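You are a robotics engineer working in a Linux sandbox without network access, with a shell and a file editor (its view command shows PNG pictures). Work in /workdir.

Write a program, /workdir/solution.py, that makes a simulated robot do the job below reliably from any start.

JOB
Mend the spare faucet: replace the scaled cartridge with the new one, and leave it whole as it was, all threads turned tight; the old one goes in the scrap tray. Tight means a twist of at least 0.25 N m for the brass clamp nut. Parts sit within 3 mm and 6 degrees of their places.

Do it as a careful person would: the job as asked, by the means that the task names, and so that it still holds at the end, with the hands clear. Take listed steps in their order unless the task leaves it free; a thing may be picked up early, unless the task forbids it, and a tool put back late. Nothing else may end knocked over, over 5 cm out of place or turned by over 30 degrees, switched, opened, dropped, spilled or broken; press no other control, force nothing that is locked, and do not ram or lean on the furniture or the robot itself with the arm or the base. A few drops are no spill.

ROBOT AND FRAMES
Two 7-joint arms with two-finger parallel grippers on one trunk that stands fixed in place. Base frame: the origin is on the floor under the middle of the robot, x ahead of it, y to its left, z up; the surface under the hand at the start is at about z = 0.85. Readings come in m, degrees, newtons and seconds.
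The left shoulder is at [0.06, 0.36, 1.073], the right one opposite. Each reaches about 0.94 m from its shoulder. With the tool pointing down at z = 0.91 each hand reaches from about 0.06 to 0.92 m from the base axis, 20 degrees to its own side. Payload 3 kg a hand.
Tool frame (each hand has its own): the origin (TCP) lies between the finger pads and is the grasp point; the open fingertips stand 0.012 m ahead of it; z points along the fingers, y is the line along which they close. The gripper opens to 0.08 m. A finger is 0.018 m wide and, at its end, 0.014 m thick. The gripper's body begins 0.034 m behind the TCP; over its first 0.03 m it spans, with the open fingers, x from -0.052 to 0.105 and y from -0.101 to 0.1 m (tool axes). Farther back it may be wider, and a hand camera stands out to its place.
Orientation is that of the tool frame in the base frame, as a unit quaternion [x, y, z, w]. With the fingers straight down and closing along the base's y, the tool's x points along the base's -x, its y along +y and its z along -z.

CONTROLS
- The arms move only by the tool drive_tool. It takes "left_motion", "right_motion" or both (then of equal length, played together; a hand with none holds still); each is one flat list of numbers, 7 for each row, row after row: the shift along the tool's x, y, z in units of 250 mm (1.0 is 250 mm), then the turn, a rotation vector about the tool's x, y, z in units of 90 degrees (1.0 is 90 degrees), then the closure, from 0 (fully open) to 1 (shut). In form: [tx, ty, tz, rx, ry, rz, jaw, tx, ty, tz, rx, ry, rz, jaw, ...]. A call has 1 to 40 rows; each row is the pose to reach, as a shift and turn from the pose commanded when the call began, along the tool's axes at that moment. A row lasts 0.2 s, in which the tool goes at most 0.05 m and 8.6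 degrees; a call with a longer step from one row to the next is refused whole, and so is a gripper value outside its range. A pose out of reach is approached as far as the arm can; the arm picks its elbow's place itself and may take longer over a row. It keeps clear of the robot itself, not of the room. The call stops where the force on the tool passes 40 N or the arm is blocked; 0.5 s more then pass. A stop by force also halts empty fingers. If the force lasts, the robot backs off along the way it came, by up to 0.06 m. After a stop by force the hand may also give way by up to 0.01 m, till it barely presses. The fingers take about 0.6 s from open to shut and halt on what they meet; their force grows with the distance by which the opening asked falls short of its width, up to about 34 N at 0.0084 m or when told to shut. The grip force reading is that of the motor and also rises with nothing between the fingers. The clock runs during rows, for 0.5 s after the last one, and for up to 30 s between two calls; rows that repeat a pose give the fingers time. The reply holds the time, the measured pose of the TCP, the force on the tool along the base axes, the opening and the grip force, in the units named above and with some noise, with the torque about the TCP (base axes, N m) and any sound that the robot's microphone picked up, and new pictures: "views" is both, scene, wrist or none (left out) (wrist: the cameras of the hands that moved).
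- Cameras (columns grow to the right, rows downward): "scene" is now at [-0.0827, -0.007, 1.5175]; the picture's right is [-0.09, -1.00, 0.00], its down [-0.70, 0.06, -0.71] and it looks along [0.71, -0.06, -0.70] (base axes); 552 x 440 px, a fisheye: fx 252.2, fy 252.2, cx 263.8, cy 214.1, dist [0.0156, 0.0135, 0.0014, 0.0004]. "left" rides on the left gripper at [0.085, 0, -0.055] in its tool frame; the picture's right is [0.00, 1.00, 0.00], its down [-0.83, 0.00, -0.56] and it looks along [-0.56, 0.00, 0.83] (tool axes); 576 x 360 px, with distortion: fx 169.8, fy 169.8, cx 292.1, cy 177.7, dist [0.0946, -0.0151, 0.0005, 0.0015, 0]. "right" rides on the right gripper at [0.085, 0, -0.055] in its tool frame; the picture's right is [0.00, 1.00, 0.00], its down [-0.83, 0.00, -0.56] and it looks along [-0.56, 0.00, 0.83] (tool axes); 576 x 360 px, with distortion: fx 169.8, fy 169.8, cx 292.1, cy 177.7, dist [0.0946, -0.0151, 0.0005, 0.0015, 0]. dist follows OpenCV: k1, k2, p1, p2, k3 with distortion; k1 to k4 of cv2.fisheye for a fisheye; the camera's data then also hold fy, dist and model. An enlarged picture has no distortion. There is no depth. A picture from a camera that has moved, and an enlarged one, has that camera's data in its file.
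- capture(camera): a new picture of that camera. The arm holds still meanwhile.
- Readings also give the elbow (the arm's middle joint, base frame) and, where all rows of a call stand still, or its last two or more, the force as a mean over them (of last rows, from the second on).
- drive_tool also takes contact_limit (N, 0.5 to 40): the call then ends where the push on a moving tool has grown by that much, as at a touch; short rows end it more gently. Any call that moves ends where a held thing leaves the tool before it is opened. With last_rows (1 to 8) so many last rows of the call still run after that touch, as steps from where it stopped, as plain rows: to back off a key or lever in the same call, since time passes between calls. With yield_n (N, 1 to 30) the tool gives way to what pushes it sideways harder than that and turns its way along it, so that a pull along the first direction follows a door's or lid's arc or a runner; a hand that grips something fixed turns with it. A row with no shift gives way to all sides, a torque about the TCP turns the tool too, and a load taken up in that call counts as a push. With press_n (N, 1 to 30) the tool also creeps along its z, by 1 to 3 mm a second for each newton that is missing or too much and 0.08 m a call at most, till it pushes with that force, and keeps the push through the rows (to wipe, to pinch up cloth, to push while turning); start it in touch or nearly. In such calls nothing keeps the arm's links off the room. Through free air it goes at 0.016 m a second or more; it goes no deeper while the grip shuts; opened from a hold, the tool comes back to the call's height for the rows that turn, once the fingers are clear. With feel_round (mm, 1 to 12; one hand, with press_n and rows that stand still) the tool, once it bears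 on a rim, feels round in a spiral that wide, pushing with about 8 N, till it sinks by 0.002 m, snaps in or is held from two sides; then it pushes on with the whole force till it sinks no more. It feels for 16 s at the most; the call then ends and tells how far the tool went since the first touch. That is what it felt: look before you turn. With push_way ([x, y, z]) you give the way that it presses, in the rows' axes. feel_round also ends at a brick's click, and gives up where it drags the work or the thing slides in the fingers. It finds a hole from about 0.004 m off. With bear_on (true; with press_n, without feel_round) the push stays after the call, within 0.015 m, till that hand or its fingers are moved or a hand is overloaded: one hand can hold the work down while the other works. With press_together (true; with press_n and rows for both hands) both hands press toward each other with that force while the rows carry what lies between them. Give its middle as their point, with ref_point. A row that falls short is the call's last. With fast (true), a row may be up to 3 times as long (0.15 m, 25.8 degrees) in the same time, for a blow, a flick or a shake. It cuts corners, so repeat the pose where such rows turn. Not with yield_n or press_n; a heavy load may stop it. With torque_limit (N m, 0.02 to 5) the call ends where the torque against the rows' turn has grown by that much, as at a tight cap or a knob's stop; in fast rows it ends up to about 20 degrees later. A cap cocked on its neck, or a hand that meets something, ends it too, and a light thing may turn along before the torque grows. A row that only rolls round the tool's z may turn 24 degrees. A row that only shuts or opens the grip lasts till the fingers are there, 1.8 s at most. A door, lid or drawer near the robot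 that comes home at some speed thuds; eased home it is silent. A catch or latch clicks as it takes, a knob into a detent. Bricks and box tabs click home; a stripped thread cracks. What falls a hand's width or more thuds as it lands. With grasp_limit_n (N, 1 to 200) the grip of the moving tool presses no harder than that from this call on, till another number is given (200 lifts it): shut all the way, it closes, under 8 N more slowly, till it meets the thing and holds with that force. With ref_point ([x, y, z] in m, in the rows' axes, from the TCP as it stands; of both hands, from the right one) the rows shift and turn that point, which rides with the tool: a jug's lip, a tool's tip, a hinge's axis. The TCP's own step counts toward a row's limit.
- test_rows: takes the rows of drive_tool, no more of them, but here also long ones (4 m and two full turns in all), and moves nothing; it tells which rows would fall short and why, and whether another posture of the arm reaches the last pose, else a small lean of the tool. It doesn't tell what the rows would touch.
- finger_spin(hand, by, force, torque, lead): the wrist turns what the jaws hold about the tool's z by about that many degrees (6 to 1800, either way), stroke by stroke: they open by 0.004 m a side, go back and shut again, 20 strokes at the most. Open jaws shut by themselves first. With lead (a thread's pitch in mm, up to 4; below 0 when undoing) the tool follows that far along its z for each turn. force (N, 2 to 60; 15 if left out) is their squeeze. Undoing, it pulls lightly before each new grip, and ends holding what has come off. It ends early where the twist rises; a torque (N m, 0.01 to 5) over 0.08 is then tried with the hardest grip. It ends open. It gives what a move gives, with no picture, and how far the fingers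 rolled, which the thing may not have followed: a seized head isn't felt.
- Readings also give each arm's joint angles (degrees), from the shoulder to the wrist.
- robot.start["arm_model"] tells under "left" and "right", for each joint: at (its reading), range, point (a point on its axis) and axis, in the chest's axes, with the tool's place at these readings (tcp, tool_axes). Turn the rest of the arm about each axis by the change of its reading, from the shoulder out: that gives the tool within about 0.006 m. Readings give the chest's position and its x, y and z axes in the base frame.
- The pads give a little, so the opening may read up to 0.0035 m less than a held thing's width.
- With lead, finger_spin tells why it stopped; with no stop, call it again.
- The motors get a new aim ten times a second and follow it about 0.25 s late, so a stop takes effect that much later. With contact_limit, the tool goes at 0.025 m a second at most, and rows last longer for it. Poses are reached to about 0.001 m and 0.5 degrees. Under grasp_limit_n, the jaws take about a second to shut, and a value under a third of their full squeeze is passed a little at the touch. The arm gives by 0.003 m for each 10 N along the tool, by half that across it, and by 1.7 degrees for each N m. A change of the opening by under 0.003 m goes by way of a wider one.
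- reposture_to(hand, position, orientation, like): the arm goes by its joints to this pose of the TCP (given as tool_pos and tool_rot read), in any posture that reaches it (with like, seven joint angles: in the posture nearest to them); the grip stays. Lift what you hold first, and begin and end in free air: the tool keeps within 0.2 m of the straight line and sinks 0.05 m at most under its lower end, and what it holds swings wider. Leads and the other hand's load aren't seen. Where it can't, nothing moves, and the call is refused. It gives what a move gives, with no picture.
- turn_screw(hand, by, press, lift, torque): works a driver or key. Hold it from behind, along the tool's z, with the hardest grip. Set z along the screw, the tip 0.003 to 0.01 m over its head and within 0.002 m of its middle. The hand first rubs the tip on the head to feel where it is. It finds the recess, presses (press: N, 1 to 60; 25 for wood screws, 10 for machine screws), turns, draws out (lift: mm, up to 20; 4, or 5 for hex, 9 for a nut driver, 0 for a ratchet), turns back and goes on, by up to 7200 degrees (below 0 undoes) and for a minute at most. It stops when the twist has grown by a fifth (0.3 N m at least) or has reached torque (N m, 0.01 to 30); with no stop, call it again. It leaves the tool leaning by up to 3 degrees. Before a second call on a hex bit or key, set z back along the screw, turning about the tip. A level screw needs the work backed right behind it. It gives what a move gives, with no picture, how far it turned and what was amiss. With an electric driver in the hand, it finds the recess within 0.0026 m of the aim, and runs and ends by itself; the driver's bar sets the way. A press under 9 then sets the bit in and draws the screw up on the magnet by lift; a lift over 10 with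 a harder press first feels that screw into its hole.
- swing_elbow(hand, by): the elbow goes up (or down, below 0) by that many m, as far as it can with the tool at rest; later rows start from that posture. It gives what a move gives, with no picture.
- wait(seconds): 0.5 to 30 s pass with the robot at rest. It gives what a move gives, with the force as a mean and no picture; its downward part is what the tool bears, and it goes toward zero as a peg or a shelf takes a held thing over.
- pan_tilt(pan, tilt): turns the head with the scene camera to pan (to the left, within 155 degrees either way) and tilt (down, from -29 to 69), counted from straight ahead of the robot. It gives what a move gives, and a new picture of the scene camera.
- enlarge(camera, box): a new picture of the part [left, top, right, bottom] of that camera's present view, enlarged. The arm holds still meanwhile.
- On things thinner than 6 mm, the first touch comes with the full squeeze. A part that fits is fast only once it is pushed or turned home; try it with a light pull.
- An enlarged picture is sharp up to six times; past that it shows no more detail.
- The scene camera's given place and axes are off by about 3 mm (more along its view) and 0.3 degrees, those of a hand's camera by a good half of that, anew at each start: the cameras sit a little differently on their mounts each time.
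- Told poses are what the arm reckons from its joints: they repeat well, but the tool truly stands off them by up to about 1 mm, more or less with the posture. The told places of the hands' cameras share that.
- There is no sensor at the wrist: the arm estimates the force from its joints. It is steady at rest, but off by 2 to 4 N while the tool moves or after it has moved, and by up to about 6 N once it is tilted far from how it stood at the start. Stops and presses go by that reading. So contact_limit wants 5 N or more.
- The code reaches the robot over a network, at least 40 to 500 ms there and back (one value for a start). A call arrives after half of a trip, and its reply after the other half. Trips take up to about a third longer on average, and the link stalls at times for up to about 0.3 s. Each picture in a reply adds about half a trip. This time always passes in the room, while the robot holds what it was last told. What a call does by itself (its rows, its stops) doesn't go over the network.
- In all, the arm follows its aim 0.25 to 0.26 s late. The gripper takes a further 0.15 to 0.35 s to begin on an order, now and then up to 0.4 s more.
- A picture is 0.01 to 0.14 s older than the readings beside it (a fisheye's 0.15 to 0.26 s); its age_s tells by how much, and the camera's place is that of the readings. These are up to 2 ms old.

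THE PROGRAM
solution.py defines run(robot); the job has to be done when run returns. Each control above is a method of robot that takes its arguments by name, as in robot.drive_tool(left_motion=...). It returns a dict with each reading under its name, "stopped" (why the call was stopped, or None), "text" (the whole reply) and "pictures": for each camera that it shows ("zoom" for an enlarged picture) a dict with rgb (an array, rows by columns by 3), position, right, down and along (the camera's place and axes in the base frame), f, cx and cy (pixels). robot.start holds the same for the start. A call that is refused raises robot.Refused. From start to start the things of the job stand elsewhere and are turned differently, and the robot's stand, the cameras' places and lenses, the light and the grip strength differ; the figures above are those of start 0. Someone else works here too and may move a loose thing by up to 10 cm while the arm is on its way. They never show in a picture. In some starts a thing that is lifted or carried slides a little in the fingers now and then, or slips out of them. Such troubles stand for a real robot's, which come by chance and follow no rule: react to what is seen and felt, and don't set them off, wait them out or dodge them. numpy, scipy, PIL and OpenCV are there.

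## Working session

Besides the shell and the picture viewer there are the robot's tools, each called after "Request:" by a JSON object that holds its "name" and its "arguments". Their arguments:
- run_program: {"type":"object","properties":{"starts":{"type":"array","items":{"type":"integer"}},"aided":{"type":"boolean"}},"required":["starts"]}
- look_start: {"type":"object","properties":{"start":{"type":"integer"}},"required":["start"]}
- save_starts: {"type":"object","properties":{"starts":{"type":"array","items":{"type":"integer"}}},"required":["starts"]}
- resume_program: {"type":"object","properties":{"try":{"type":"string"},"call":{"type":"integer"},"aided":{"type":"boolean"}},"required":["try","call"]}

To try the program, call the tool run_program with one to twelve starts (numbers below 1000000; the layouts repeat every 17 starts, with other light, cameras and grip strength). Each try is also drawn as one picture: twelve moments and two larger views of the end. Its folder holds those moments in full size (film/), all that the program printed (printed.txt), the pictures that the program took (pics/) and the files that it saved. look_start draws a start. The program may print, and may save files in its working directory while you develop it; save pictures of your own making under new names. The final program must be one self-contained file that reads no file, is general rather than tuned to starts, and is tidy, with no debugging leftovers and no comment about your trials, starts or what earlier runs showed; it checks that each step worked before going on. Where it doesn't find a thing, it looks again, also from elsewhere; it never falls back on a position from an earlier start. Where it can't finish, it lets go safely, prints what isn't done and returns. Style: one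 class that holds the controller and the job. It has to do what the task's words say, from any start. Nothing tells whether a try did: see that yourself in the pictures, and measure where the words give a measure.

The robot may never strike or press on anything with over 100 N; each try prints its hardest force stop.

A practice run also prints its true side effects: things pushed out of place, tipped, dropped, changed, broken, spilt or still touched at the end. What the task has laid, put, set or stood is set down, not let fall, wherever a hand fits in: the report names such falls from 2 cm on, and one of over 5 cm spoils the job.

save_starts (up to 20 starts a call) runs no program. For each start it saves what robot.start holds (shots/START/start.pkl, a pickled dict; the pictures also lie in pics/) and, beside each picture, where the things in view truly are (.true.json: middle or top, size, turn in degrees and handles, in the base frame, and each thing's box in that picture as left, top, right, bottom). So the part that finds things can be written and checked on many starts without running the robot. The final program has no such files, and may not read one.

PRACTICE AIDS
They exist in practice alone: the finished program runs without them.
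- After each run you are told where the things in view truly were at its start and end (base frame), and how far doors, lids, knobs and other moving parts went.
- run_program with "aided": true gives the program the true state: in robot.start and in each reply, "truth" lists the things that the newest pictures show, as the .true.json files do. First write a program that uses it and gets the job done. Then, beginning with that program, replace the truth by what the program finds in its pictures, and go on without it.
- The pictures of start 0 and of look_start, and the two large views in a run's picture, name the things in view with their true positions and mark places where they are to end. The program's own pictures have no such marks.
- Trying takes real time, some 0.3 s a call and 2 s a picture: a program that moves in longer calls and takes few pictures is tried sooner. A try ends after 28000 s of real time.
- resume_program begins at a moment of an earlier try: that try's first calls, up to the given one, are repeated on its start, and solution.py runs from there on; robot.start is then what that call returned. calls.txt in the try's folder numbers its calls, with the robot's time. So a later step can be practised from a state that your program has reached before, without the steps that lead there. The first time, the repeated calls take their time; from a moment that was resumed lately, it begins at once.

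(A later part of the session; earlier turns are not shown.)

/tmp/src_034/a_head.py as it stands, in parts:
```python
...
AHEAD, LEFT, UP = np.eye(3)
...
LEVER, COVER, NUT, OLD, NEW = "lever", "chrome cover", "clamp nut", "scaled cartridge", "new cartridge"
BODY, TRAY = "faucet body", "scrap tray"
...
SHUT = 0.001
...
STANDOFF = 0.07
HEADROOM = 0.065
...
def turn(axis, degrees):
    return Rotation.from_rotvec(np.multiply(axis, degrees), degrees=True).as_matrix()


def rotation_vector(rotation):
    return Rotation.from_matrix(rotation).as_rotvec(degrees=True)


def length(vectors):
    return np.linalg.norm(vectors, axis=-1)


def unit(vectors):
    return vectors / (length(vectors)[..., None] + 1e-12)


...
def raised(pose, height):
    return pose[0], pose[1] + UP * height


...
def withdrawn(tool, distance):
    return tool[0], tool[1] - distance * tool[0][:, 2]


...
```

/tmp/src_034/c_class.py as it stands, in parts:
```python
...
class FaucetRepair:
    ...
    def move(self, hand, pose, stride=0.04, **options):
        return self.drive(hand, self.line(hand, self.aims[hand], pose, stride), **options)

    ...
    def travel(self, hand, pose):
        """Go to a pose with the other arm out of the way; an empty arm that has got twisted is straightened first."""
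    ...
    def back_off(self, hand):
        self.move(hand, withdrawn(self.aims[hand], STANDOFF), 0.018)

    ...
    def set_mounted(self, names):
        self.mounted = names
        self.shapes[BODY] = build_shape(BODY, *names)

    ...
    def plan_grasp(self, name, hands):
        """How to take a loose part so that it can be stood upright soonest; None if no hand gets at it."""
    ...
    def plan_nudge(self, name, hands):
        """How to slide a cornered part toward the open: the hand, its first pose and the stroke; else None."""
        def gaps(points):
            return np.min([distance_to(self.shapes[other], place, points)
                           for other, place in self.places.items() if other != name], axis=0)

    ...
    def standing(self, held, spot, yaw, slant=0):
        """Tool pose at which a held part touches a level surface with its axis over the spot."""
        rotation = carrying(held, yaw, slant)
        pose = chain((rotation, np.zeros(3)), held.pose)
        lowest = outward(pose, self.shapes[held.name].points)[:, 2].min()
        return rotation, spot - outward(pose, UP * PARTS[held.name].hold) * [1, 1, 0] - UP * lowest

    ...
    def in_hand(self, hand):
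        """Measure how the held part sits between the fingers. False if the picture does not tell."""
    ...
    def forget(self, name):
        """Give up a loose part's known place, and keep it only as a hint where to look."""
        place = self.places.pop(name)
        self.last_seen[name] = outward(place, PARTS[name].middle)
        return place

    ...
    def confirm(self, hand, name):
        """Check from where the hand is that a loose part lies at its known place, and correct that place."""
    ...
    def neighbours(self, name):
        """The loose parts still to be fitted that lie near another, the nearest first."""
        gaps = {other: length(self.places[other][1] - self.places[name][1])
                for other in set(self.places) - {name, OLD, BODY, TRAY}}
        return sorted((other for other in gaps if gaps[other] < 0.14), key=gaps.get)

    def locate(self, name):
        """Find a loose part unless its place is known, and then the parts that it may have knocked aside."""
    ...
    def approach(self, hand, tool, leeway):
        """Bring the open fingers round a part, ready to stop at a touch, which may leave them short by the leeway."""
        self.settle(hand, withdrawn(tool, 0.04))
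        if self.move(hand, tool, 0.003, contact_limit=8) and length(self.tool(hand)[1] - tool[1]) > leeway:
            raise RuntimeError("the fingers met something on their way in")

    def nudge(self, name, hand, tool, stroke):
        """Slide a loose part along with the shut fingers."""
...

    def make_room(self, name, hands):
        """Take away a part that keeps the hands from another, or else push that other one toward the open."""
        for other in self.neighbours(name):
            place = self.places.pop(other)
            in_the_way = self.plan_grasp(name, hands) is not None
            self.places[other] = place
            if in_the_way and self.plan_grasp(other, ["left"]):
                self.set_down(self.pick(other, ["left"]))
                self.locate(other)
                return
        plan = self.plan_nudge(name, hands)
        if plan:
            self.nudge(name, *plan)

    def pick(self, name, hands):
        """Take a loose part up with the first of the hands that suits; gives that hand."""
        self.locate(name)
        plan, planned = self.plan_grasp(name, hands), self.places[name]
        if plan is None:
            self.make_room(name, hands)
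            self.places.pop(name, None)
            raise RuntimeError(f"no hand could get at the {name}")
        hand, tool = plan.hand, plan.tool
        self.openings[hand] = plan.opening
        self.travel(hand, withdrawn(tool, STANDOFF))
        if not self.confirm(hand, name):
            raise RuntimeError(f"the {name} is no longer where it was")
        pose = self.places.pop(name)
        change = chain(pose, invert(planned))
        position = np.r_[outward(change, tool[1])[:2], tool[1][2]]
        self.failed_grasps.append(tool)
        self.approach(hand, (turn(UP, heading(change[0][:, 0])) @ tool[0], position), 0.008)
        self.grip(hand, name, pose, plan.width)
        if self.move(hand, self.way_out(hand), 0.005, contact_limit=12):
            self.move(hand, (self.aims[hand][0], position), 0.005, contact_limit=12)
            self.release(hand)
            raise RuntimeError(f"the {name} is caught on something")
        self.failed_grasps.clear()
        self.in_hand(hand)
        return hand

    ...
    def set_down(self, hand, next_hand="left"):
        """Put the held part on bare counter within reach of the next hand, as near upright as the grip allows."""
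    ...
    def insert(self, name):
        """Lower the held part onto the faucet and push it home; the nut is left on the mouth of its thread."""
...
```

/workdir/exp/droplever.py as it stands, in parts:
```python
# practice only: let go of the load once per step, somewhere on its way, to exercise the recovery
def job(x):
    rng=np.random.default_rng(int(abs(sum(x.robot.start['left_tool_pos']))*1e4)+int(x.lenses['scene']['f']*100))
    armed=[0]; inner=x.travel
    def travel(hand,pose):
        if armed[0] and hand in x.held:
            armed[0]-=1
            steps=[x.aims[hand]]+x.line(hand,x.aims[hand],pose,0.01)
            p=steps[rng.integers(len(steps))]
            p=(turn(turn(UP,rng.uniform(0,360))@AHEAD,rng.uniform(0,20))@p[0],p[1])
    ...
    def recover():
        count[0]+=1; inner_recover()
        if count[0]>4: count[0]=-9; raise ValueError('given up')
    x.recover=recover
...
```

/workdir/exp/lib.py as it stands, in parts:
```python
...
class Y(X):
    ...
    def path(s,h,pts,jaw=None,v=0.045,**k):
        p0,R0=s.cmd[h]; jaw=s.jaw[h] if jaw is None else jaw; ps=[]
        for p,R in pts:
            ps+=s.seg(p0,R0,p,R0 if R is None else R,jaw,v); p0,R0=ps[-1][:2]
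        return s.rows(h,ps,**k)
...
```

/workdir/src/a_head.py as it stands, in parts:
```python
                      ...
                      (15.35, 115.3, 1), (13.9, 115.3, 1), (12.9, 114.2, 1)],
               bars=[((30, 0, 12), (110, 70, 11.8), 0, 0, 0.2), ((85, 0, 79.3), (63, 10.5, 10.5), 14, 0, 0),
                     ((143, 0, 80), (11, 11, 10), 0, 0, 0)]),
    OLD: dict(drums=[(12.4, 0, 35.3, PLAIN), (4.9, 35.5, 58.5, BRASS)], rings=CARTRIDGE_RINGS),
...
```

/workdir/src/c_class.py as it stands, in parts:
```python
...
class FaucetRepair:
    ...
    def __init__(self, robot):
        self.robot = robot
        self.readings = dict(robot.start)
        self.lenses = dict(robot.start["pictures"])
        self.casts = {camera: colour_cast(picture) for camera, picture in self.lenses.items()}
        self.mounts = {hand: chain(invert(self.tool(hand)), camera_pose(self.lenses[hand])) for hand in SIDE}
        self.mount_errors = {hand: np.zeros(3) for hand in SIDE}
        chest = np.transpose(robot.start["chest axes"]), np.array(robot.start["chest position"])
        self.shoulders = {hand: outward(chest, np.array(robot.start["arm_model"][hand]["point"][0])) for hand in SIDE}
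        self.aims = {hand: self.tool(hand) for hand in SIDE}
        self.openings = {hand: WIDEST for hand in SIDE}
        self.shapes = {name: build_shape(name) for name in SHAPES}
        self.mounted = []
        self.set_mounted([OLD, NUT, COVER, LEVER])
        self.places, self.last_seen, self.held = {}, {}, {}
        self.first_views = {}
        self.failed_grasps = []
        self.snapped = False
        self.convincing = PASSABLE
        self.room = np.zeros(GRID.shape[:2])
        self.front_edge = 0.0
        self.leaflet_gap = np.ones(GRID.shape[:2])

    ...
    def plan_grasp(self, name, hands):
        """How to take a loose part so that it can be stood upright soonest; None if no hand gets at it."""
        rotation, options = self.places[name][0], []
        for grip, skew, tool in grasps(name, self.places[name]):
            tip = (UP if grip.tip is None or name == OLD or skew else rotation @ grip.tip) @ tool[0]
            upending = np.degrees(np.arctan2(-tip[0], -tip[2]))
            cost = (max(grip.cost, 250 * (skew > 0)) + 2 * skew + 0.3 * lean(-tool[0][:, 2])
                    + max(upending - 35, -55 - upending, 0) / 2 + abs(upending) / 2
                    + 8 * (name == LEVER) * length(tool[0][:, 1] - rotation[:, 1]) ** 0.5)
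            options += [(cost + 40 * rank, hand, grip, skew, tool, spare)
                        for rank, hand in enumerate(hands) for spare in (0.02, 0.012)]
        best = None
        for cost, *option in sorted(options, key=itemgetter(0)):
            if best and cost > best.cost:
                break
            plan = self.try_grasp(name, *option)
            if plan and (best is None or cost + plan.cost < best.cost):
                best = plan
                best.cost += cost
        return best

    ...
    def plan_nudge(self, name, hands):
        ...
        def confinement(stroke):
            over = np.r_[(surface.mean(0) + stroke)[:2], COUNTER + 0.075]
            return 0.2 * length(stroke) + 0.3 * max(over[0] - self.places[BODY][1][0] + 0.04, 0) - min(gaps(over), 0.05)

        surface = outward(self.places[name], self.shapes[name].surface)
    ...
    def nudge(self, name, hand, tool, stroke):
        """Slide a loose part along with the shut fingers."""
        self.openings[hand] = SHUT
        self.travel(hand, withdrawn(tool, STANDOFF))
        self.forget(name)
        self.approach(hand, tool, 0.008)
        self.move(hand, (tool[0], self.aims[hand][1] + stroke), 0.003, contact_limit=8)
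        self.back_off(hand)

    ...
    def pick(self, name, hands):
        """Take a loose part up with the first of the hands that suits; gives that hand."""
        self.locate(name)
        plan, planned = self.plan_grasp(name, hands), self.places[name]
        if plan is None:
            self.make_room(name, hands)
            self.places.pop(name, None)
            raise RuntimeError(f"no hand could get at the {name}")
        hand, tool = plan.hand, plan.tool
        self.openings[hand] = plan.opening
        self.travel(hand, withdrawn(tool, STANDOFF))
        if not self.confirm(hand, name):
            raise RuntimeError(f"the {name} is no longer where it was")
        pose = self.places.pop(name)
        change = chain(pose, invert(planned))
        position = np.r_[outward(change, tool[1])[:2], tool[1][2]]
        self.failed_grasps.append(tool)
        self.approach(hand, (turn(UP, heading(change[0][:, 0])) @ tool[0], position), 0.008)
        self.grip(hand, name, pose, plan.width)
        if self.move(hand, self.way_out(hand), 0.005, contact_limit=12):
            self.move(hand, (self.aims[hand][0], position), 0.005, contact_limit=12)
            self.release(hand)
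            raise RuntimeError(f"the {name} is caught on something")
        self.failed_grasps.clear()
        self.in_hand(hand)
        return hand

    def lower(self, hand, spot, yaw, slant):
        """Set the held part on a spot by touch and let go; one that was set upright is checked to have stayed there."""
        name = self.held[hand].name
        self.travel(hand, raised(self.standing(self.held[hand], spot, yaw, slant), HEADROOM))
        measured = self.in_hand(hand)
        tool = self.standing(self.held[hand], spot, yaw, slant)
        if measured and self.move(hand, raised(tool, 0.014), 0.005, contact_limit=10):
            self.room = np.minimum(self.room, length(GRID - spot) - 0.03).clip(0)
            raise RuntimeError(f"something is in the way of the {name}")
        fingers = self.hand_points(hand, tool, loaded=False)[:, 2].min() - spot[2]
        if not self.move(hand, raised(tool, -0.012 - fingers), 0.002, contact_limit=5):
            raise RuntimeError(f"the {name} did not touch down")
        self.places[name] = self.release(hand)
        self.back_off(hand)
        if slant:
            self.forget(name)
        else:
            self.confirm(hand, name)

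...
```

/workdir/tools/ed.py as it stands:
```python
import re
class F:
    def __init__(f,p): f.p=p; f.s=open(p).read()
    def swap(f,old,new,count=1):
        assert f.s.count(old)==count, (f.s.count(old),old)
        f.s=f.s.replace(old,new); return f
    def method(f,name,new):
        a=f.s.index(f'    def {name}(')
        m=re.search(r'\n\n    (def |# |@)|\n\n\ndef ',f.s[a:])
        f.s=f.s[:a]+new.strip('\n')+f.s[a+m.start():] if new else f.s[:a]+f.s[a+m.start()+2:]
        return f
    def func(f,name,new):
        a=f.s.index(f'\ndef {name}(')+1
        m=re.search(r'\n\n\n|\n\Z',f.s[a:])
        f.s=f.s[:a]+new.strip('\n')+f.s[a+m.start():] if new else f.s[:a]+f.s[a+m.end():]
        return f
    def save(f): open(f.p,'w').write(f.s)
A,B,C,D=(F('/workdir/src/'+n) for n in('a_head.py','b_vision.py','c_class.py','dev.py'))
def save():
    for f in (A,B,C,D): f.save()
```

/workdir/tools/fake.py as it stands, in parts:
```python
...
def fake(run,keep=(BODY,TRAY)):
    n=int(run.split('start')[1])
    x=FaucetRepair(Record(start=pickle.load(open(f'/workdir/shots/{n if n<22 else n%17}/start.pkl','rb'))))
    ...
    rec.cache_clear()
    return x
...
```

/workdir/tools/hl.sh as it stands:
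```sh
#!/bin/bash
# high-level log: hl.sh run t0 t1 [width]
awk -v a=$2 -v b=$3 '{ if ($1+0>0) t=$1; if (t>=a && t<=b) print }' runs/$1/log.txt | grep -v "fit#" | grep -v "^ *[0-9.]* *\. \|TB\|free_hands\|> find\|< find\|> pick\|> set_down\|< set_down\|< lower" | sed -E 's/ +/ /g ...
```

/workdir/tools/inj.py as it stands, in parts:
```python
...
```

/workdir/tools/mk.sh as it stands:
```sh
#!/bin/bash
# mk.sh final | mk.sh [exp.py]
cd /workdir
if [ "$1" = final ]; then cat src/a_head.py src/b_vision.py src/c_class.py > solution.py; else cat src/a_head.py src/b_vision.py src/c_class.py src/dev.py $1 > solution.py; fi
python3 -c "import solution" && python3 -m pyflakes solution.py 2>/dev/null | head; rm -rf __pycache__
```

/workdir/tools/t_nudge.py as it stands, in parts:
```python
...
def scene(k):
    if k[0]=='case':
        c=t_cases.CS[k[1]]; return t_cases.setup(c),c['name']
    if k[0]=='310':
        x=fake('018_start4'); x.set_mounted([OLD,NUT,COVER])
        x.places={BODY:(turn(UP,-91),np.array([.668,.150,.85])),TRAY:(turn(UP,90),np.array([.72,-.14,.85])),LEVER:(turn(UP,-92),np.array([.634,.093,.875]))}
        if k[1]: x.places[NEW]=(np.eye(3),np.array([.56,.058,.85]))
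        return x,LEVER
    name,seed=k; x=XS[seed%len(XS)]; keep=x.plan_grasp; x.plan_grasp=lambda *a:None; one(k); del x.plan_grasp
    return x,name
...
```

View /workdir/v/a.png

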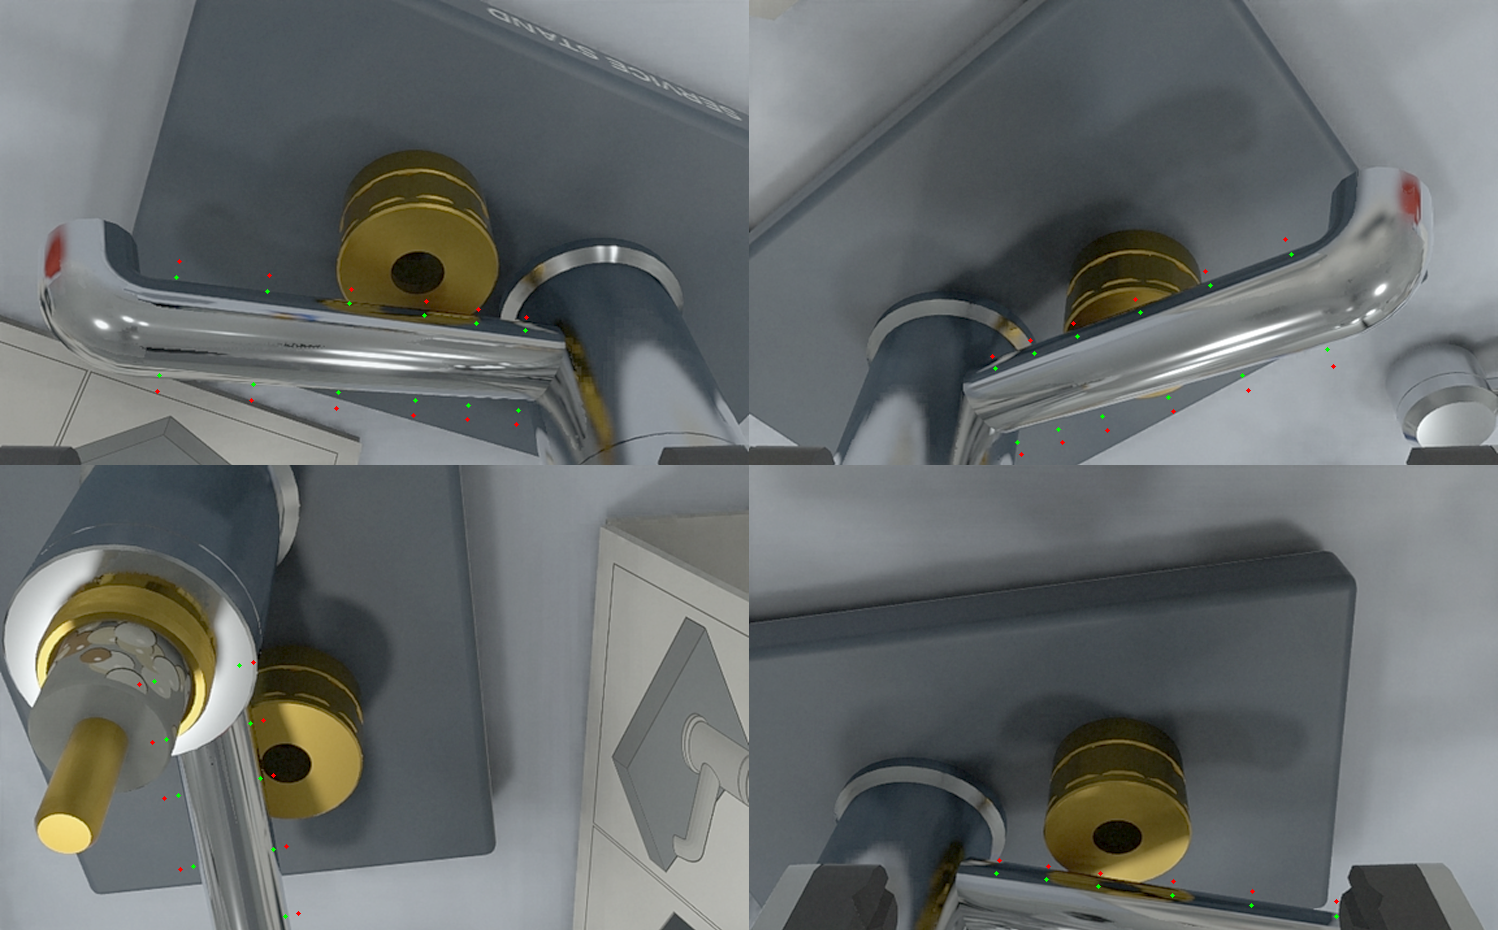

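```bash
cd /workdir; cat > /tmp/e5.py <<'EOF'
import sys; sys.path.insert(0,'tools')
from ed import *
A.swap("((85, 0, 79.3), (63, 10.5, 10.5), 14, 0, 0)","((83, 0, 77.8), (62, 10, 11), 16, 0, 0)")
A.swap("((143, 0, 80), (11, 11, 10), 0, 0, 0)","((143, 0, 82), (11, 11, 12), 0, 0, 0)")
C.swap('''            options += [(cost + 40 * rank, hand, grip, skew, tool, spare)
                        for rank, hand in enumerate(hands) for spare in (0.02, 0.012)]
''','''            options += [(cost + 40 * rank + 15000 * short, hand, grip, skew, withdrawn(tool, short), spare)
                        for rank, hand in enumerate(hands) for spare, short in ((0.02, 0), (0.012, 0), (0.009, 0.006))]
''')
C.swap('''        self.travel(hand, raised(self.standing(self.held[hand], spot, yaw, slant), HEADROOM))
        measured = self.in_hand(hand)
        tool = self.standing(self.held[hand], spot, yaw, slant)
''','''        self.travel(hand, raised(self.standing(self.held[hand], spot, yaw, slant), HEADROOM))
        measured = self.in_hand(hand)
        tool = self.standing(self.held[hand], spot, yaw, slant)
        if length(rotation_vector(tool[0].T @ self.aims[hand][0])) > 12:
            raise RuntimeError(f"the {name} has turned in the fingers")
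''')
C.swap('''            return 0.2 * length(stroke) + 0.3 * max(over[0] - self.places[BODY][1][0] + 0.04, 0) - min(gaps(over), 0.05)
''','''            return (0.2 * length(stroke) + 0.3 * max(over[0] - self.places[BODY][1][0] + 0.04, 0)
                    + sum(unit(stroke) @ way > 0.8 for way in self.jammed_ways) - min(gaps(over), 0.05))
''')
C.swap('''        self.move(hand, (tool[0], self.aims[hand][1] + stroke), 0.003, contact_limit=8)
''','''        if self.move(hand, (tool[0], self.aims[hand][1] + stroke), 0.003, contact_limit=8):
            self.jammed_ways.append(unit(stroke))
''')
C.swap("        self.failed_grasps = []\n","        self.failed_grasps, self.jammed_ways = [], []\n")
C.swap("        self.failed_grasps.clear()\n","        self.failed_grasps, self.jammed_ways = [], []\n")
save()
EOF
python3 /tmp/e5.py; python3 - <<'EOF'
s=open('/workdir/tools/t_nudge.py').read()
s=s.replace("    name,seed=k;","""    if k[0]=='nut14':
        x=fake('035_start14',(BODY,TRAY,NEW,LEVER,COVER)); x.set_mounted([OLD]); x.places[NUT]=(np.eye(3),np.array([k[1],k[2],.876])); return x,NUT
    name,seed=k;""").replace("K=[","K=[('nut14',.6195,.075),('nut14',.629,.073),('nut14',.641,.071),('nut14',.656,.074),")
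s=s.replace("LEVER:(turn(UP,-92),np.array([.634,.093,.875]))","LEVER:(turn(turn(UP,24)@AHEAD,21)@turn(UP,-92),np.array([.630,.097,.8838]))")
open('/workdir/tools/t_nudge.py','w').write(s)
EOF
cd tools; time python3 t_nudge.py
```

```text
('nut14', 0.6195, 0.075) [ 62. -21.  26.] lean 0@0 x@83 grasp 162 cpu 25 left at [ 54. -68.  45.] tilt 50 yaw -75 stroke [28. 48.  0.]
('nut14', 0.629, 0.073) [ 66. -12.  26.] lean 0@0 x@83 grasp None cpu 23 left at [ 65. -56.  45.] tilt 40 yaw -75 stroke [ 0. 30.  0.]
('nut14', 0.641, 0.071) [69. -0. 26.] lean 0@0 x@83 grasp None cpu 27 left at [ 60. -47.  45.] tilt 50 yaw -75 stroke [15. 26.  0.]
('nut14', 0.656, 0.074) [68. 15. 26.] lean 0@0 x@83 grasp None cpu 31 
('310', 0) [ 54. -37.  34.] lean 21@25 x@-3 grasp 536 cpu 14 left at [159.  -3.  48.] tilt 50 yaw -60 stroke [-26. -15.   0.]
('310', 1) [ 54. -37.  34.] lean 21@25 x@-3 grasp 536 cpu 13 left at [159.  -3.  48.] tilt 50 yaw -60 stroke [-26. -15.   0.]
('case', 153) [ 56. -46.  32.] lean 21@36 x@9 grasp 490 cpu 6 left at [145.  -4.  46.] tilt 40 yaw -75 stroke [-15. -26.   0.]
('case', 95) [90. 60. 54.] lean 175@-157 x@-162 grasp 626 cpu 8 left at [-13.  54.  45.] tilt 50 yaw 150 stroke [30. -0.  0.]
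('chrome cover', 4) [105. -25.  49.] lean 90@58 x@58 grasp 633 cpu 13 left at [108. -56.  45.] tilt 50 yaw -75 stroke [27. 48.  0.]
('chrome cover', 11) [105.  -8.  60.] lean 180@145 x@-35 grasp None cpu 12 left at [161.   4.  44.] tilt 50 yaw -60 stroke [-69. -40.   0.]
('chrome cover', 51) [-47. -40.  49.] lean 90@52 x@52 grasp 342 cpu 7 left at [-55.  30.  44.] tilt 28 yaw -15 stroke [  0. -55.   0.]
('clamp nut', 11) [105.  -8.  54.] lean 180@145 x@-35 grasp 409 cpu 14 right at [ 54. -24.  45.] tilt 40 yaw -90 stroke [80.  0.  0.]
('clamp nut', 21) [116. -49.  54.] lean 180@-60 x@120 grasp 256 cpu 4 left at [142.  -3.  44.] tilt 50 yaw -30 stroke [-15. -26.   0.]
('clamp nut', 28) [71. -4. 25.] lean 0@0 x@25 grasp None cpu 16 left at [ 86. -46.  44.] tilt 50 yaw -75 stroke [-0. 30.  0.]
('new cartridge', 16) [ 66. -20.  37.] lean 90@33 x@33 grasp None cpu 16 left at [ 93. -47.  44.] tilt 40 yaw -75 stroke [-0. 30.  0.]
('new cartridge', 25) [ 81. -41.  37.] lean 90@102 x@102 grasp None cpu 13 right at [129.  -9.  44.] tilt 40 yaw -90 stroke [-26. -15.   0.]
('new cartridge', 31) [50. 23. 37.] lean 90@-85 x@-85 grasp 274 cpu 14 left at [ 53. -55.  44.] tilt 28 yaw -90 stroke [-0. 30.  0.]
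('new cartridge', 41) [ 64. -42.  37.] lean 90@75 x@75 grasp None cpu 21 left at [ 33. -37.  44.] tilt 28 yaw -90 stroke [30.  0.  0.]
('new cartridge', 43) [ 14. -46.  37.] lean 90@47 x@47 grasp None cpu 11 right at [ 84. -12.  44.] tilt 50 yaw -90 stroke [-69. -40.   0.]
real	2m30.136s
user	4m51.940s
sys	0m0.688s
```

```bash
cd /workdir; cat > /tmp/e6.py <<'EOF'
import sys; sys.path.insert(0,'tools')
from ed import *
C.method('nudge','''    def nudge(self, name, hands):
        """Slide a cornered part toward the open with the shut fingers, if a hand can."""
        plan = self.plan_nudge(name, hands)
        if plan is None:
            return
        hand, tool, stroke = plan
        self.openings[hand] = SHUT
        self.travel(hand, withdrawn(tool, STANDOFF))
        if self.confirm(hand, name):
            self.forget(name)
            self.approach(hand, tool, 0.008)
            if self.move(hand, (tool[0], self.aims[hand][1] + stroke), 0.003, contact_limit=8):
                self.jammed_ways.append(unit(stroke))
            self.back_off(hand)
''')
C.method('make_room','''    def make_room(self, name, hands):
        """Move a part that keeps the hands from another to a free spot. False if there is none."""
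        for other in self.neighbours(name):
            place = self.places.pop(other)
            in_the_way = self.plan_grasp(name, hands) is not None
            self.places[other] = place
            if in_the_way and self.plan_grasp(other, ["left"]):
                self.set_down(self.pick(other, ["left"]))
                self.locate(other)
                return True
        return False
''')
C.swap('''        if plan is None:
            self.make_room(name, hands)
            self.places.pop(name, None)
''','''        if plan is None or len(self.failed_grasps) % 3 == 2:
            self.failed_grasps += [plan.tool] if plan else []
            if plan or not self.make_room(name, hands):
                self.nudge(name, hands)
            self.places.pop(name, None)
''')
save()
EOF
python3 /tmp/e6.py; grep -n "failed_grasps" src/c_class.py
```

```text
58:        self.failed_grasps, self.jammed_ways = [], []
258:                       for other in self.failed_grasps)
654:            for other in self.neighbours(name) if self.failed_grasps else []:
714:        if plan is None or len(self.failed_grasps) % 3 == 2:
715:            self.failed_grasps += [plan.tool] if plan else []
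728:        self.failed_grasps.append(tool)
735:        self.failed_grasps, self.jammed_ways = [], []
```

```bash
cd /workdir; cat > /tmp/e7.py <<'EOF'
import sys; sys.path.insert(0,'tools')
from ed import *
C.swap('''        if plan is None or len(self.failed_grasps) % 3 == 2:
            self.failed_grasps += [plan.tool] if plan else []
''','''        if plan is None or self.misses > 1:
            self.misses = 0
''')
C.swap('''        self.failed_grasps.append(tool)
''','''        self.failed_grasps.append(tool)
        self.misses += 1
''')
C.swap('''        self.failed_grasps, self.jammed_ways = [], []
        self.snapped''','''        self.failed_grasps, self.jammed_ways, self.misses = [], [], 0
        self.snapped''')
C.swap('''        self.failed_grasps, self.jammed_ways = [], []
        self.in_hand''','''        self.failed_grasps, self.jammed_ways, self.misses = [], [], 0
        self.in_hand''')
save()
EOF
python3 /tmp/e7.py; cp -r src /tmp/src_036; sed -i 's/^def job(x):/LIMIT=3000\ndef job(x):/; s/count\[0\]>4/count[0]>6/' exp/drop.py exp/droplever.py; sed -i 's/\*3:/*2:/' exp/droplever.py; tools/mk.sh exp/droplever.py
```

```text
(no output)
```

Request:
{"name": "run_program", "arguments": {"starts": [34,35,36,205,27,29,31,32], "aided": true}}

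```text
start 34: the program ran to its end; ended at 1393 s after 415 calls; force stops 0; side effects: none; picture: runs/036_start34/film.png
truly, at the start (base frame, m): faucet body middle [0.704, 0.053, 0.907], turned -93.0 degrees; cartridge middle [0.46, 0.059, 0.862], turned -74.0 degrees; chrome cover middle [0.706, 0.09, 0.975], turned -93.0 degrees; faucet lever middle [0.704, 0.059, 1.009], turned -93.0 degrees; spare scrap top [0.77, -0.24, 0.854], turned -90.0 degrees; spares pad middle [0.536, 0.127, 0.853], turned -75.0 degrees; side plate middle [0.575, -0.28, 0.86], turned -90.0 degrees
truly, at the end (base frame, m): faucet body middle [0.704, 0.053, 0.907], turned -93.0 degrees; cartridge middle [0.548, -0.012, 0.88], turned 114.0 degrees; chrome cover middle [0.706, 0.09, 0.975], turned -93.0 degrees; faucet lever middle [0.705, -0.003, 0.893], turned -99.0 degrees; scaled cartridge middle [0.706, 0.09, 0.977], turned -93.0 degrees; spare scrap top [0.77, -0.24, 0.854], turned -90.0 degrees; side plate middle [0.575, -0.28, 0.86], turned -90.0 degrees
['lever: given up']

start 35: the program ran to its end; ended at 1140 s after 477 calls; force stops 0; side effects: none; picture: runs/036_start35/film.png
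truly, at the start (base frame, m): faucet body middle [0.749, 0.098, 0.907], turned -72.0 degrees; cartridge middle [0.524, -0.013, 0.88], turned 89.0 degrees; chrome cover middle [0.737, 0.133, 0.975], turned -72.0 degrees; faucet lever middle [0.747, 0.103, 1.009], turned -72.0 degrees; spare scrap top [0.77, -0.24, 0.854], turned -90.0 degrees; spares pad middle [0.54, 0.13, 0.853], turned -90.0 degrees; side plate middle [0.575, -0.28, 0.86], turned -90.0 degrees; scrap tray middle [0.77, -0.24, 0.865], turned -90.0 degrees
truly, at the end (base frame, m): faucet body middle [0.749, 0.098, 0.907], turned -72.0 degrees; cartridge middle [0.524, -0.013, 0.88], turned 89.0 degrees; chrome cover middle [0.737, 0.133, 0.974], turned -72.0 degrees; faucet lever middle [0.747, 0.103, 1.009], turned -72.0 degrees; spare scrap top [0.77, -0.24, 0.854], turned -90.0 degrees; side plate middle [0.575, -0.28, 0.86], turned -90.0 degrees
[]

start 36: the program ran to its end; ended at 793 s after 361 calls; force stops 1, the hardest at 40 N; side effects: none; picture: runs/036_start36/film.png
truly, at the start (base frame, m): faucet body middle [0.616, 0.058, 0.907], turned -105.0 degrees; cartridge middle [0.472, -0.066, 0.88], turned -41.0 degrees; chrome cover middle [0.626, 0.093, 0.975], turned -105.0 degrees; faucet lever middle [0.618, 0.063, 1.009], turned -105.0 degrees; spare scrap top [0.67, -0.24, 0.854], turned -90.0 degrees; scrap tray middle [0.67, -0.24, 0.865], turned -90.0 degrees; side plate middle [0.475, -0.28, 0.86], turned -90.0 degrees; faucet leaflet middle [0.898, -0.106, 0.983], turned -85.0 degrees
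truly, at the end (base frame, m): faucet body middle [0.616, 0.058, 0.907], turned -105.0 degrees; cartridge middle [0.472, -0.067, 0.88], turned -38.0 degrees; chrome cover middle [0.626, 0.093, 0.975], turned -105.0 degrees; faucet lever middle [0.618, 0.063, 1.009], turned -104.0 degrees; spare scrap top [0.67, -0.24, 0.854], turned -90.0 degrees; side plate middle [0.475, -0.28, 0.86], turned -90.0 degrees; dish rack middle [0.59, -0.68, 0.913], turned -90.0 degrees
[]

start 205: the program ran to its end; ended at 583 s after 157 calls; force stops 0; side effects: none; picture: runs/036_start205/film.png
truly, at the start (base frame, m): faucet body middle [0.749, 0.098, 0.907], turned -72.0 degrees; cartridge middle [0.524, -0.013, 0.88], turned 89.0 degrees; chrome cover middle [0.737, 0.133, 0.975], turned -72.0 degrees; faucet lever middle [0.747, 0.103, 1.009], turned -72.0 degrees; spare scrap top [0.77, -0.24, 0.854], turned -90.0 degrees; spares pad middle [0.54, 0.13, 0.853], turned -90.0 degrees; side plate middle [0.575, -0.28, 0.86], turned -90.0 degrees; scrap tray middle [0.77, -0.24, 0.865], turned -90.0 degrees; faucet leaflet middle [0.988, -0.123, 0.983], turned -96.0 degrees
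truly, at the end (base frame, m): faucet body middle [0.749, 0.098, 0.907], turned -72.0 degrees; cartridge middle [0.524, -0.013, 0.88], turned 89.0 degrees; brass clamp nut middle [0.737, 0.133, 0.972], turned -72.0 degrees; chrome cover middle [0.737, 0.133, 0.975], turned -72.0 degrees; faucet lever middle [0.851, 0.09, 0.864], turned 147.0 degrees; scaled cartridge middle [0.737, 0.133, 0.977], turned -72.0 degrees; spare scrap top [0.77, -0.24, 0.854], turned -90.0 degrees; side plate middle [0.575, -0.28, 0.86], turned -90.0 degrees
['lever: given up']

start 27: the program ran to its end; ended at 1244 s after 466 calls; force stops 0; side effects: none; picture: runs/036_start27/film.png
truly, at the start (base frame, m): faucet body middle [0.738, -0.005, 0.907], turned -63.0 degrees; cartridge middle [0.623, 0.22, 0.88], turned 57.0 degrees; chrome cover middle [0.721, 0.027, 0.975], turned -63.0 degrees; faucet lever middle [0.735, -0.001, 1.009], turned -63.0 degrees; spare scrap top [0.77, -0.24, 0.854], turned -90.0 degrees; side plate middle [0.575, -0.28, 0.86], turned -90.0 degrees; scrap tray middle [0.77, -0.24, 0.865], turned -90.0 degrees; spares pad middle [0.54, 0.13, 0.853], turned -90.0 degrees
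truly, at the end (base frame, m): faucet body middle [0.737, -0.005, 0.907], turned -63.0 degrees; cartridge middle [0.623, 0.22, 0.88], turned 57.0 degrees; chrome cover middle [0.721, 0.027, 0.975], turned -63.0 degrees; faucet lever middle [0.735, -0.001, 1.009], turned -64.0 degrees; spare scrap top [0.771, -0.242, 0.854], turned -89.0 degrees; side plate middle [0.588, -0.299, 0.86], turned -76.0 degrees
[]

start 29: the program ran to its end; ended at 1501 s after 529 calls; force stops 0; side effects: none; picture: runs/036_start29/film.png
truly, at the start (base frame, m): faucet body middle [0.568, 0.166, 0.907], turned -91.0 degrees; cartridge middle [0.426, 0.197, 0.886], turned -169.0 degrees; chrome cover middle [0.568, 0.203, 0.975], turned -91.0 degrees; faucet lever middle [0.568, 0.172, 1.009], turned -91.0 degrees; spare scrap top [0.62, -0.09, 0.854], turned -90.0 degrees; side plate middle [0.425, -0.13, 0.86], turned -90.0 degrees; scrap tray middle [0.62, -0.09, 0.865], turned -90.0 degrees
truly, at the end (base frame, m): faucet body middle [0.568, 0.166, 0.907], turned -91.0 degrees; cartridge middle [0.383, 0.195, 0.869], turned -88.0 degrees; chrome cover middle [0.568, 0.203, 0.975], turned -91.0 degrees; faucet lever middle [0.567, 0.172, 1.009], turned -92.0 degrees; spare scrap top [0.62, -0.09, 0.854], turned -90.0 degrees; dish rack middle [0.54, -0.53, 0.913], turned -90.0 degrees
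[]

start 31: the program ran to its end; ended at 1221 s after 422 calls; force stops 0; side effects: none; picture: runs/036_start31/film.png
truly, at the start (base frame, m): faucet body middle [0.638, 0.103, 0.907], turned -82.0 degrees; cartridge middle [0.465, 0.066, 0.88], turned 143.0 degrees; chrome cover middle [0.633, 0.14, 0.975], turned -82.0 degrees; faucet lever middle [0.637, 0.109, 1.009], turned -82.0 degrees; spare scrap top [0.67, -0.19, 0.854], turned -90.0 degrees; spares pad middle [0.44, 0.18, 0.853], turned -90.0 degrees; scrap tray middle [0.67, -0.19, 0.865], turned -90.0 degrees; side plate middle [0.475, -0.23, 0.86], turned -90.0 degrees; faucet leaflet middle [0.854, -0.083, 0.983], turned -87.0 degrees
truly, at the end (base frame, m): faucet body middle [0.638, 0.103, 0.907], turned -82.0 degrees; cartridge middle [0.441, 0.083, 0.863], turned 55.0 degrees; chrome cover middle [0.633, 0.14, 0.975], turned -82.0 degrees; faucet lever middle [0.637, 0.109, 1.009], turned -83.0 degrees; spare scrap top [0.67, -0.19, 0.854], turned -90.0 degrees; dish rack middle [0.59, -0.63, 0.913], turned -90.0 degrees; side plate middle [0.475, -0.23, 0.86], turned -90.0 degrees
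[]

start 32: the program ran to its end; ended at 1569 s after 405 calls; force stops 0; side effects: none; picture: runs/036_start32/film.png
truly, at the start (base frame, m): faucet body middle [0.628, 0.126, 0.907], turned -71.0 degrees; cartridge middle [0.432, 0.034, 0.88], turned 57.0 degrees; chrome cover middle [0.616, 0.161, 0.975], turned -71.0 degrees; faucet lever middle [0.626, 0.131, 1.009], turned -71.0 degrees; spare scrap top [0.67, -0.19, 0.854], turned -90.0 degrees; scrap tray middle [0.67, -0.19, 0.865], turned -90.0 degrees; side plate middle [0.475, -0.23, 0.86], turned -90.0 degrees; spares pad middle [0.44, 0.18, 0.853], turned -90.0 degrees; faucet leaflet middle [0.89, 0.038, 0.983], turned -80.0 degrees
truly, at the end (base frame, m): faucet body middle [0.628, 0.126, 0.907], turned -71.0 degrees; cartridge middle [0.432, 0.034, 0.88], turned 57.0 degrees; chrome cover middle [0.616, 0.161, 0.975], turned -71.0 degrees; faucet lever middle [0.619, 0.116, 0.918], turned -159.0 degrees; scaled cartridge middle [0.616, 0.161, 0.977], turned -71.0 degrees; spare scrap top [0.67, -0.19, 0.854], turned -90.0 degrees; dish rack middle [0.59, -0.63, 0.913], turned -90.0 degrees; side plate middle [0.475, -0.23, 0.86], turned -90.0 degrees
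['lever: given up']
```

```bash
cd /workdir; python3 tools/inj.py 036 | cut -c1-250; grep -B4 "40 N" runs/036_start36/log.txt | grep -v fit# | cut -c1-200 | head -5
```

```text
036_start205
   100.2 - 548.3 FAIL lever given up [853. 107. 864.] tilt 90 yaw 136.0 {'fingers did not close on lever': 2, 'no hand could get at lever': 4}
036_start27
   98.6 - 209.3 ok lever 138 [ 662. -185. 861.] tilt 21 yaw -17.0 
   None - 647.6 ok lever 438 None {'lever slipped out of fingers': 1}
   669.6 - 989.0 ok lever 341 [ 537. -156. 863.] tilt 176 yaw -58.0 {'lever slipped out of fingers': 1, 'lever is no longer where it was': 1}
   1005.4 - 1237.2 ok lever 248 [ 748. -148. 864.] tilt 90 yaw 1.0 {'lever slipped out of fingers': 1}
036_start29
   97.3 - 531.0 ok lever 461 [451. 233. 863.] tilt 176 yaw -56.0 {'lever slipped out of fingers': 1}
   558.0 - 1034.8 ok lever 504 [447. 287. 861.] tilt 21 yaw -12.0 {'lever slipped out of fingers': 2}
   1061.1 - 1144.3 ok lever 110 [457. 272. 866.] tilt 0 yaw -79.0 
   1160.2 - 1496.0 ok lever 352 [477. 185. 863.] tilt 176 yaw -87.0 
036_start31
   109.5 - 383.9 ok lever 303 [560. -70. 863.] tilt 176 yaw -90.0 
   402.0 - 667.5 ok lever 284 [537. 9. 864.] tilt 90 yaw -78.0 {'fingers met something on their way in': 1}
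   692.4 - 899.6 ok lever 232 [487. -8. 864.] tilt 90 yaw -88.0 
   916.8 - 1215.0 ok lever 315 [612. 47. 891.] tilt 90 yaw -113.0 
036_start32
   82.4 - 1564.0 FAIL lever given up [619. 116. 918.] tilt 65 yaw -159.0 {'lever is no longer where it was': 5, 'no hand could get at lever': 1}
036_start34
   165.8 - 364.3 ok lever 228 [653. 4. 887.] tilt 21 yaw -109.0 {'lever has turned in fingers': 1}
   380.2 - 683.3 ok lever 319 [ 566. -165. 863.] tilt 176 yaw -173.0 
   707.5 - 1387.4 FAIL lever given up [677. 3. 887.] tilt 21 yaw -103.0 {'fingers did not close on lever': 2, 'no hand could get at lever': 4}
036_start35
   83.0 - 307.8 ok lever 247 [719. 32. 891.] tilt 90 yaw 114.0 
   320.8 - 467.9 ok lever 160 [589. 42. 864.] tilt 90 yaw 145.0 
   488.3 - 595.0 ok lever 127 [649. 33. 861.] tilt 21 yaw -119.0 
   607.2 - 1134.1 ok lever 539 [ 570. -142. 863.] tilt 176 yaw -16.0 {'lever slipped out of fingers': 3}
036_start36
   85.2 - 252.3 ok lever 190 [465. -18. 864.] tilt 90 yaw -124.0 
   265.3 - 457.3 ok lever 205 [518. 34. 866.] tilt 0 yaw -104.0 {'stopped in row 1 (left hand): force on': 1}
   477.9 - 664.1 ok lever 207 [571. 15. 892.] tilt 95 yaw -141.0 
   676.1 - 787.5 ok lever 123 [416. 3. 861.] tilt 21 yaw -159.0 
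 325.4    < confirm lever True  cpu 0.2   TRUE [518.  34. 866.] tilt 0 yaw -104.0 z [0.85, 0.883]
 326.9    . 147 drive l 3  [493.1  16.3 913.6] y-104.2 t28.2 F [0.0, 1.7, 1.2] Tz 0.07 w 0.0439 0.0 j [39, 11, -5, 137, -58, 10, -14] 
 330.3    . 148 drive l 14 {'contact_limit': 8} [511.7  11.6 878.7] y-104.3 t28.2 F [0.0, 0.1, 1.2] Tz -0.02 w 0.0439 0.1 j [41, 18, -8, 132, -65, 7, -8] 
 331.5    . 149 drive l 1  [510.3  11.4 879.9] y-103.7 t28.2 F [-4.8, 2.6, -0.3] Tz 0.06 w 0.0189 42.8 j [41, 18, -8, 132, -65, 8, -7] stopped in row 1 (left hand): the force on the tool passed its li
stopped in row 1 (left hand): the force on the tool passed its limit at 40 N (the readings are from after the stop); the commanded pose is now the measured one; taking the step up again
```

```bash
cd /workdir; for a in "036_start34 707 1390" "036_start32 82 1565" "036_start205 100 550"; do echo == $a; tools/hl.sh $a 200 | grep "< plan_nudge\|plan_grasp\|again\|confirm\|< examine" | cut -c1-190 | awk '!(/examine/ && $5+0<0 )' | grep -v "examine lever (0\.[0-3]" | head -24; done
```

```text
== 036_start34 707 1390
the lever slipped out of the fingers; taking the step up again
 751.2 < examine lever (0.4644, [687.8 31.5 894. ] lean 47.2@177 x@-108.8) TRUE [677. 3. 887.] tilt 21 yaw -103.0
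 793.4 < examine lever (0.7596, [684. 36.4 882.9] lean 20.7@-96 x@-102.7) TRUE [677. 3. 887.] tilt 21 yaw -103.0
 793.4 < plan_grasp lever cost=436.1 hand=left tool=[671.8 -22.3 894.6] lean 130.0@32 x@32.3 opening=0.07581 width=None TRUE [677. 3. 887.] tilt 21 yaw -103.0
 812.7 < confirm lever True TRUE [677. 3. 887.] tilt 21 yaw -103.0
the fingers did not close on the lever; taking the step up again
 881.3 < examine lever (0.6651, [686.1 32.8 882.7] lean 21.7@-105 x@-78.9) TRUE [690. -1. 887.] tilt 22 yaw -80.0
 881.3 < plan_grasp lever TRUE [690. -1. 887.] tilt 22 yaw -80.0
 881.3 < plan_nudge lever (left, [643.7 43.4 895.3] lean 152.0@-4 x@-3.8, [ 24.9 -16.7 0. ]) TRUE [690. -1. 887.] tilt 22 yaw -80.0
 913.2 < confirm lever True TRUE [690. -1. 887.] tilt 22 yaw -80.0
no hand could get at the lever; taking the step up again
 988.1 < examine lever (0.7254, [692.4 28. 875.8] lean 0.4@170 x@-79.8) TRUE [698. -2. 893.] tilt 0 yaw -79.0
 988.1 < plan_grasp lever TRUE [698. -2. 893.] tilt 0 yaw -79.0
 988.1 < plan_nudge lever (left, [651.6 16.2 894.5] lean 152.0@-4 x@-3.7, [26.9 13.3 0. ]) TRUE [698. -2. 893.] tilt 0 yaw -79.0
1022.2 < confirm lever True TRUE [698. -2. 893.] tilt 0 yaw -79.0
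no hand could get at the lever; taking the step up again
1116.2 < examine lever (0.6817, [709.4 26.3 876.2] lean 0.7@-166 x@-114.7) TRUE [696. -2. 893.] tilt 0 yaw -114.0
1116.2 < plan_grasp lever TRUE [696. -2. 893.] tilt 0 yaw -114.0
1116.2 < plan_nudge lever (left, [644. -33.8 895.1] lean 152.0@-4 x@-3.7, [26.9 13.3 0. ]) TRUE [696. -2. 893.] tilt 0 yaw -114.0
1149.5 < confirm lever True TRUE [696. -2. 893.] tilt 0 yaw -114.0
no hand could get at the lever; taking the step up again
1241.7 < examine lever (0.674, [709.2 26.3 876.1] lean 0.3@57 x@175.0) TRUE [699. -3. 893.] tilt 0 yaw -109.0
1241.7 < plan_grasp lever cost=234.2 hand=left tool=[654.5 31.2 900.4] lean 165.0@-6 x@-4.9 opening=0.038 width=0.018 TRUE [699. -3. 893.] tilt 0 yaw -109.0
1257.6 < confirm lever True TRUE [699. -3. 893.] tilt 0 yaw -109.0
== 036_start32 82 1565
the lever slipped out of the fingers; taking the step up again
 170.6 < examine lever (0.4307, [723.2 122.4 918.4] lean 67.1@10 x@73.0) TRUE [619. 116. 918.] tilt 65 yaw -159.0
 189.7 < examine lever (0, None) TRUE [619. 116. 918.] tilt 65 yaw -159.0
 313.7 < plan_grasp lever cost=71.27 hand=left tool=[737.3 124.8 924.4] lean 166.1@84 x@14.2 opening=0.05574 width=0.0357 TRUE [619. 116. 918.] tilt 65 yaw -159.0
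 331.6 < confirm lever False TRUE [619. 116. 918.] tilt 65 yaw -159.0
the lever is no longer where it was; taking the step up again
 421.5 < examine lever (0.5015, [751.2 176.2 880.6] lean 53.3@-13 x@-85.3) TRUE [619. 116. 918.] tilt 65 yaw -159.0
 498.1 < examine lever (0.4286, [767.2 187.1 866.6] lean 110.6@60 x@-28.5) TRUE [619. 116. 918.] tilt 65 yaw -159.0
 614.0 < examine lever (0.4153, [581.3 87.3 897.1] lean 108.1@-161 x@113.0) TRUE [619. 116. 918.] tilt 65 yaw -159.0
 614.0 < plan_grasp lever cost=277.6 hand=left tool=[762.1 177.4 894.6] lean 135.3@-74 x@160.9 opening=0.04522 width=0.0357 TRUE [619. 116. 918.] tilt 65 yaw -159.0
 631.0 < confirm lever False TRUE [619. 116. 918.] tilt 65 yaw -159.0
the lever is no longer where it was; taking the step up again
 722.9 < examine lever (0.48, [756.7 178.2 873.3] lean 53.7@-14 x@-79.4) TRUE [619. 116. 918.] tilt 65 yaw -159.0
 765.9 < examine lever (0.4847, [792.5 178.1 862.1] lean 113.6@-171 x@-85.9) TRUE [619. 116. 918.] tilt 65 yaw -159.0
 882.7 < plan_grasp lever TRUE [619. 116. 918.] tilt 65 yaw -159.0
 882.7 < plan_nudge lever (left, [749.7 199.9 868. ] lean 180.0@0 x@153.0, [ 9.3 -28.5 0. ]) TRUE [619. 116. 918.] tilt 65 yaw -159.0
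 910.6 < confirm lever False TRUE [619. 116. 918.] tilt 65 yaw -159.0
no hand could get at the lever; taking the step up again
 990.6 < examine lever (0.5443, [753.8 173.6 876.8] lean 53.9@-14 x@-72.4) TRUE [619. 116. 918.] tilt 65 yaw -159.0
1030.2 < examine lever (0.4581, [793.5 126.4 880.3] lean 109.3@-170 x@163.6) TRUE [619. 116. 918.] tilt 65 yaw -159.0
1030.2 < plan_grasp lever cost=143.9 hand=left tool=[766. 170.6 885.9] lean 146.6@-50 x@-16.7 opening=0.04773 width=0.0357 TRUE [619. 116. 918.] tilt 65 yaw -159.0
1056.4 < confirm lever False TRUE [619. 116. 918.] tilt 65 yaw -159.0
the lever is no longer where it was; taking the step up again
1154.6 < examine lever (0.515, [748.1 172.6 883.5] lean 53.5@-14 x@-80.7) TRUE [619. 116. 918.] tilt 65 yaw -159.0
== 036_start205 100 550
the lever slipped out of the fingers; taking the step up again
 143.5 < examine lever (0.4231, [892.6 44.2 844.4] lean 36.3@-4 x@159.6) TRUE [853. 107. 864.] tilt 90 yaw 136.0
 166.5 < examine lever (0.6102, [864.1 72.5 868.5] lean 90.0@46 x@135.6) TRUE [853. 107. 864.] tilt 90 yaw 136.0
 166.5 < plan_grasp lever cost=630.4 hand=left tool=[836.8 137.7 875.7] lean 146.1@-82 x@-19.7 opening=0.02692 width=None TRUE [853. 107. 864.] tilt 90 yaw 136.0
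 194.1 < confirm lever True TRUE [853. 107. 864.] tilt 90 yaw 136.0
the fingers did not close on the lever; taking the step up again
 262.7 < examine lever (0.6733, [870.5 70.8 868.3] lean 90.1@58 x@147.6) TRUE [853. 102. 864.] tilt 90 yaw 148.0
 262.7 < plan_grasp lever cost=778.3 hand=left tool=[830.1 128.9 876.6] lean 146.1@-70 x@-7.7 opening=0.02695 width=None TRUE [853. 102. 864.] tilt 90 yaw 148.0
 292.3 < confirm lever True TRUE [853. 102. 864.] tilt 90 yaw 148.0
the fingers did not close on the lever; taking the step up again
 336.0 < examine lever (0, None) TRUE [851. 90. 864.] tilt 90 yaw 147.0
 344.4 < examine lever (0.6345, [868.6 58.1 868.6] lean 90.3@57 x@146.8) TRUE [851. 90. 864.] tilt 90 yaw 147.0
 344.4 < plan_grasp lever TRUE [851. 90. 864.] tilt 90 yaw 147.0
 344.4 < plan_nudge lever TRUE [851. 90. 864.] tilt 90 yaw 147.0
no hand could get at the lever; taking the step up again
 402.0 < examine lever (0, None) TRUE [851. 90. 864.] tilt 90 yaw 147.0
 410.7 < examine lever (0.6282, [868.7 58.2 868.1] lean 90.0@57 x@146.9) TRUE [851. 90. 864.] tilt 90 yaw 147.0
 410.7 < plan_grasp lever TRUE [851. 90. 864.] tilt 90 yaw 147.0
 410.7 < plan_nudge lever TRUE [851. 90. 864.] tilt 90 yaw 147.0
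no hand could get at the lever; taking the step up again
 470.2 < examine lever (0, None) TRUE [851. 90. 864.] tilt 90 yaw 147.0
 478.6 < examine lever (0.5699, [868.8 58.1 868.3] lean 90.5@58 x@148.0) TRUE [851. 90. 864.] tilt 90 yaw 147.0
 478.6 < examine lever (0, None) TRUE [851. 90. 864.] tilt 90 yaw 147.0
 478.6 < examine lever (0, None) TRUE [851. 90. 864.] tilt 90 yaw 147.0
```

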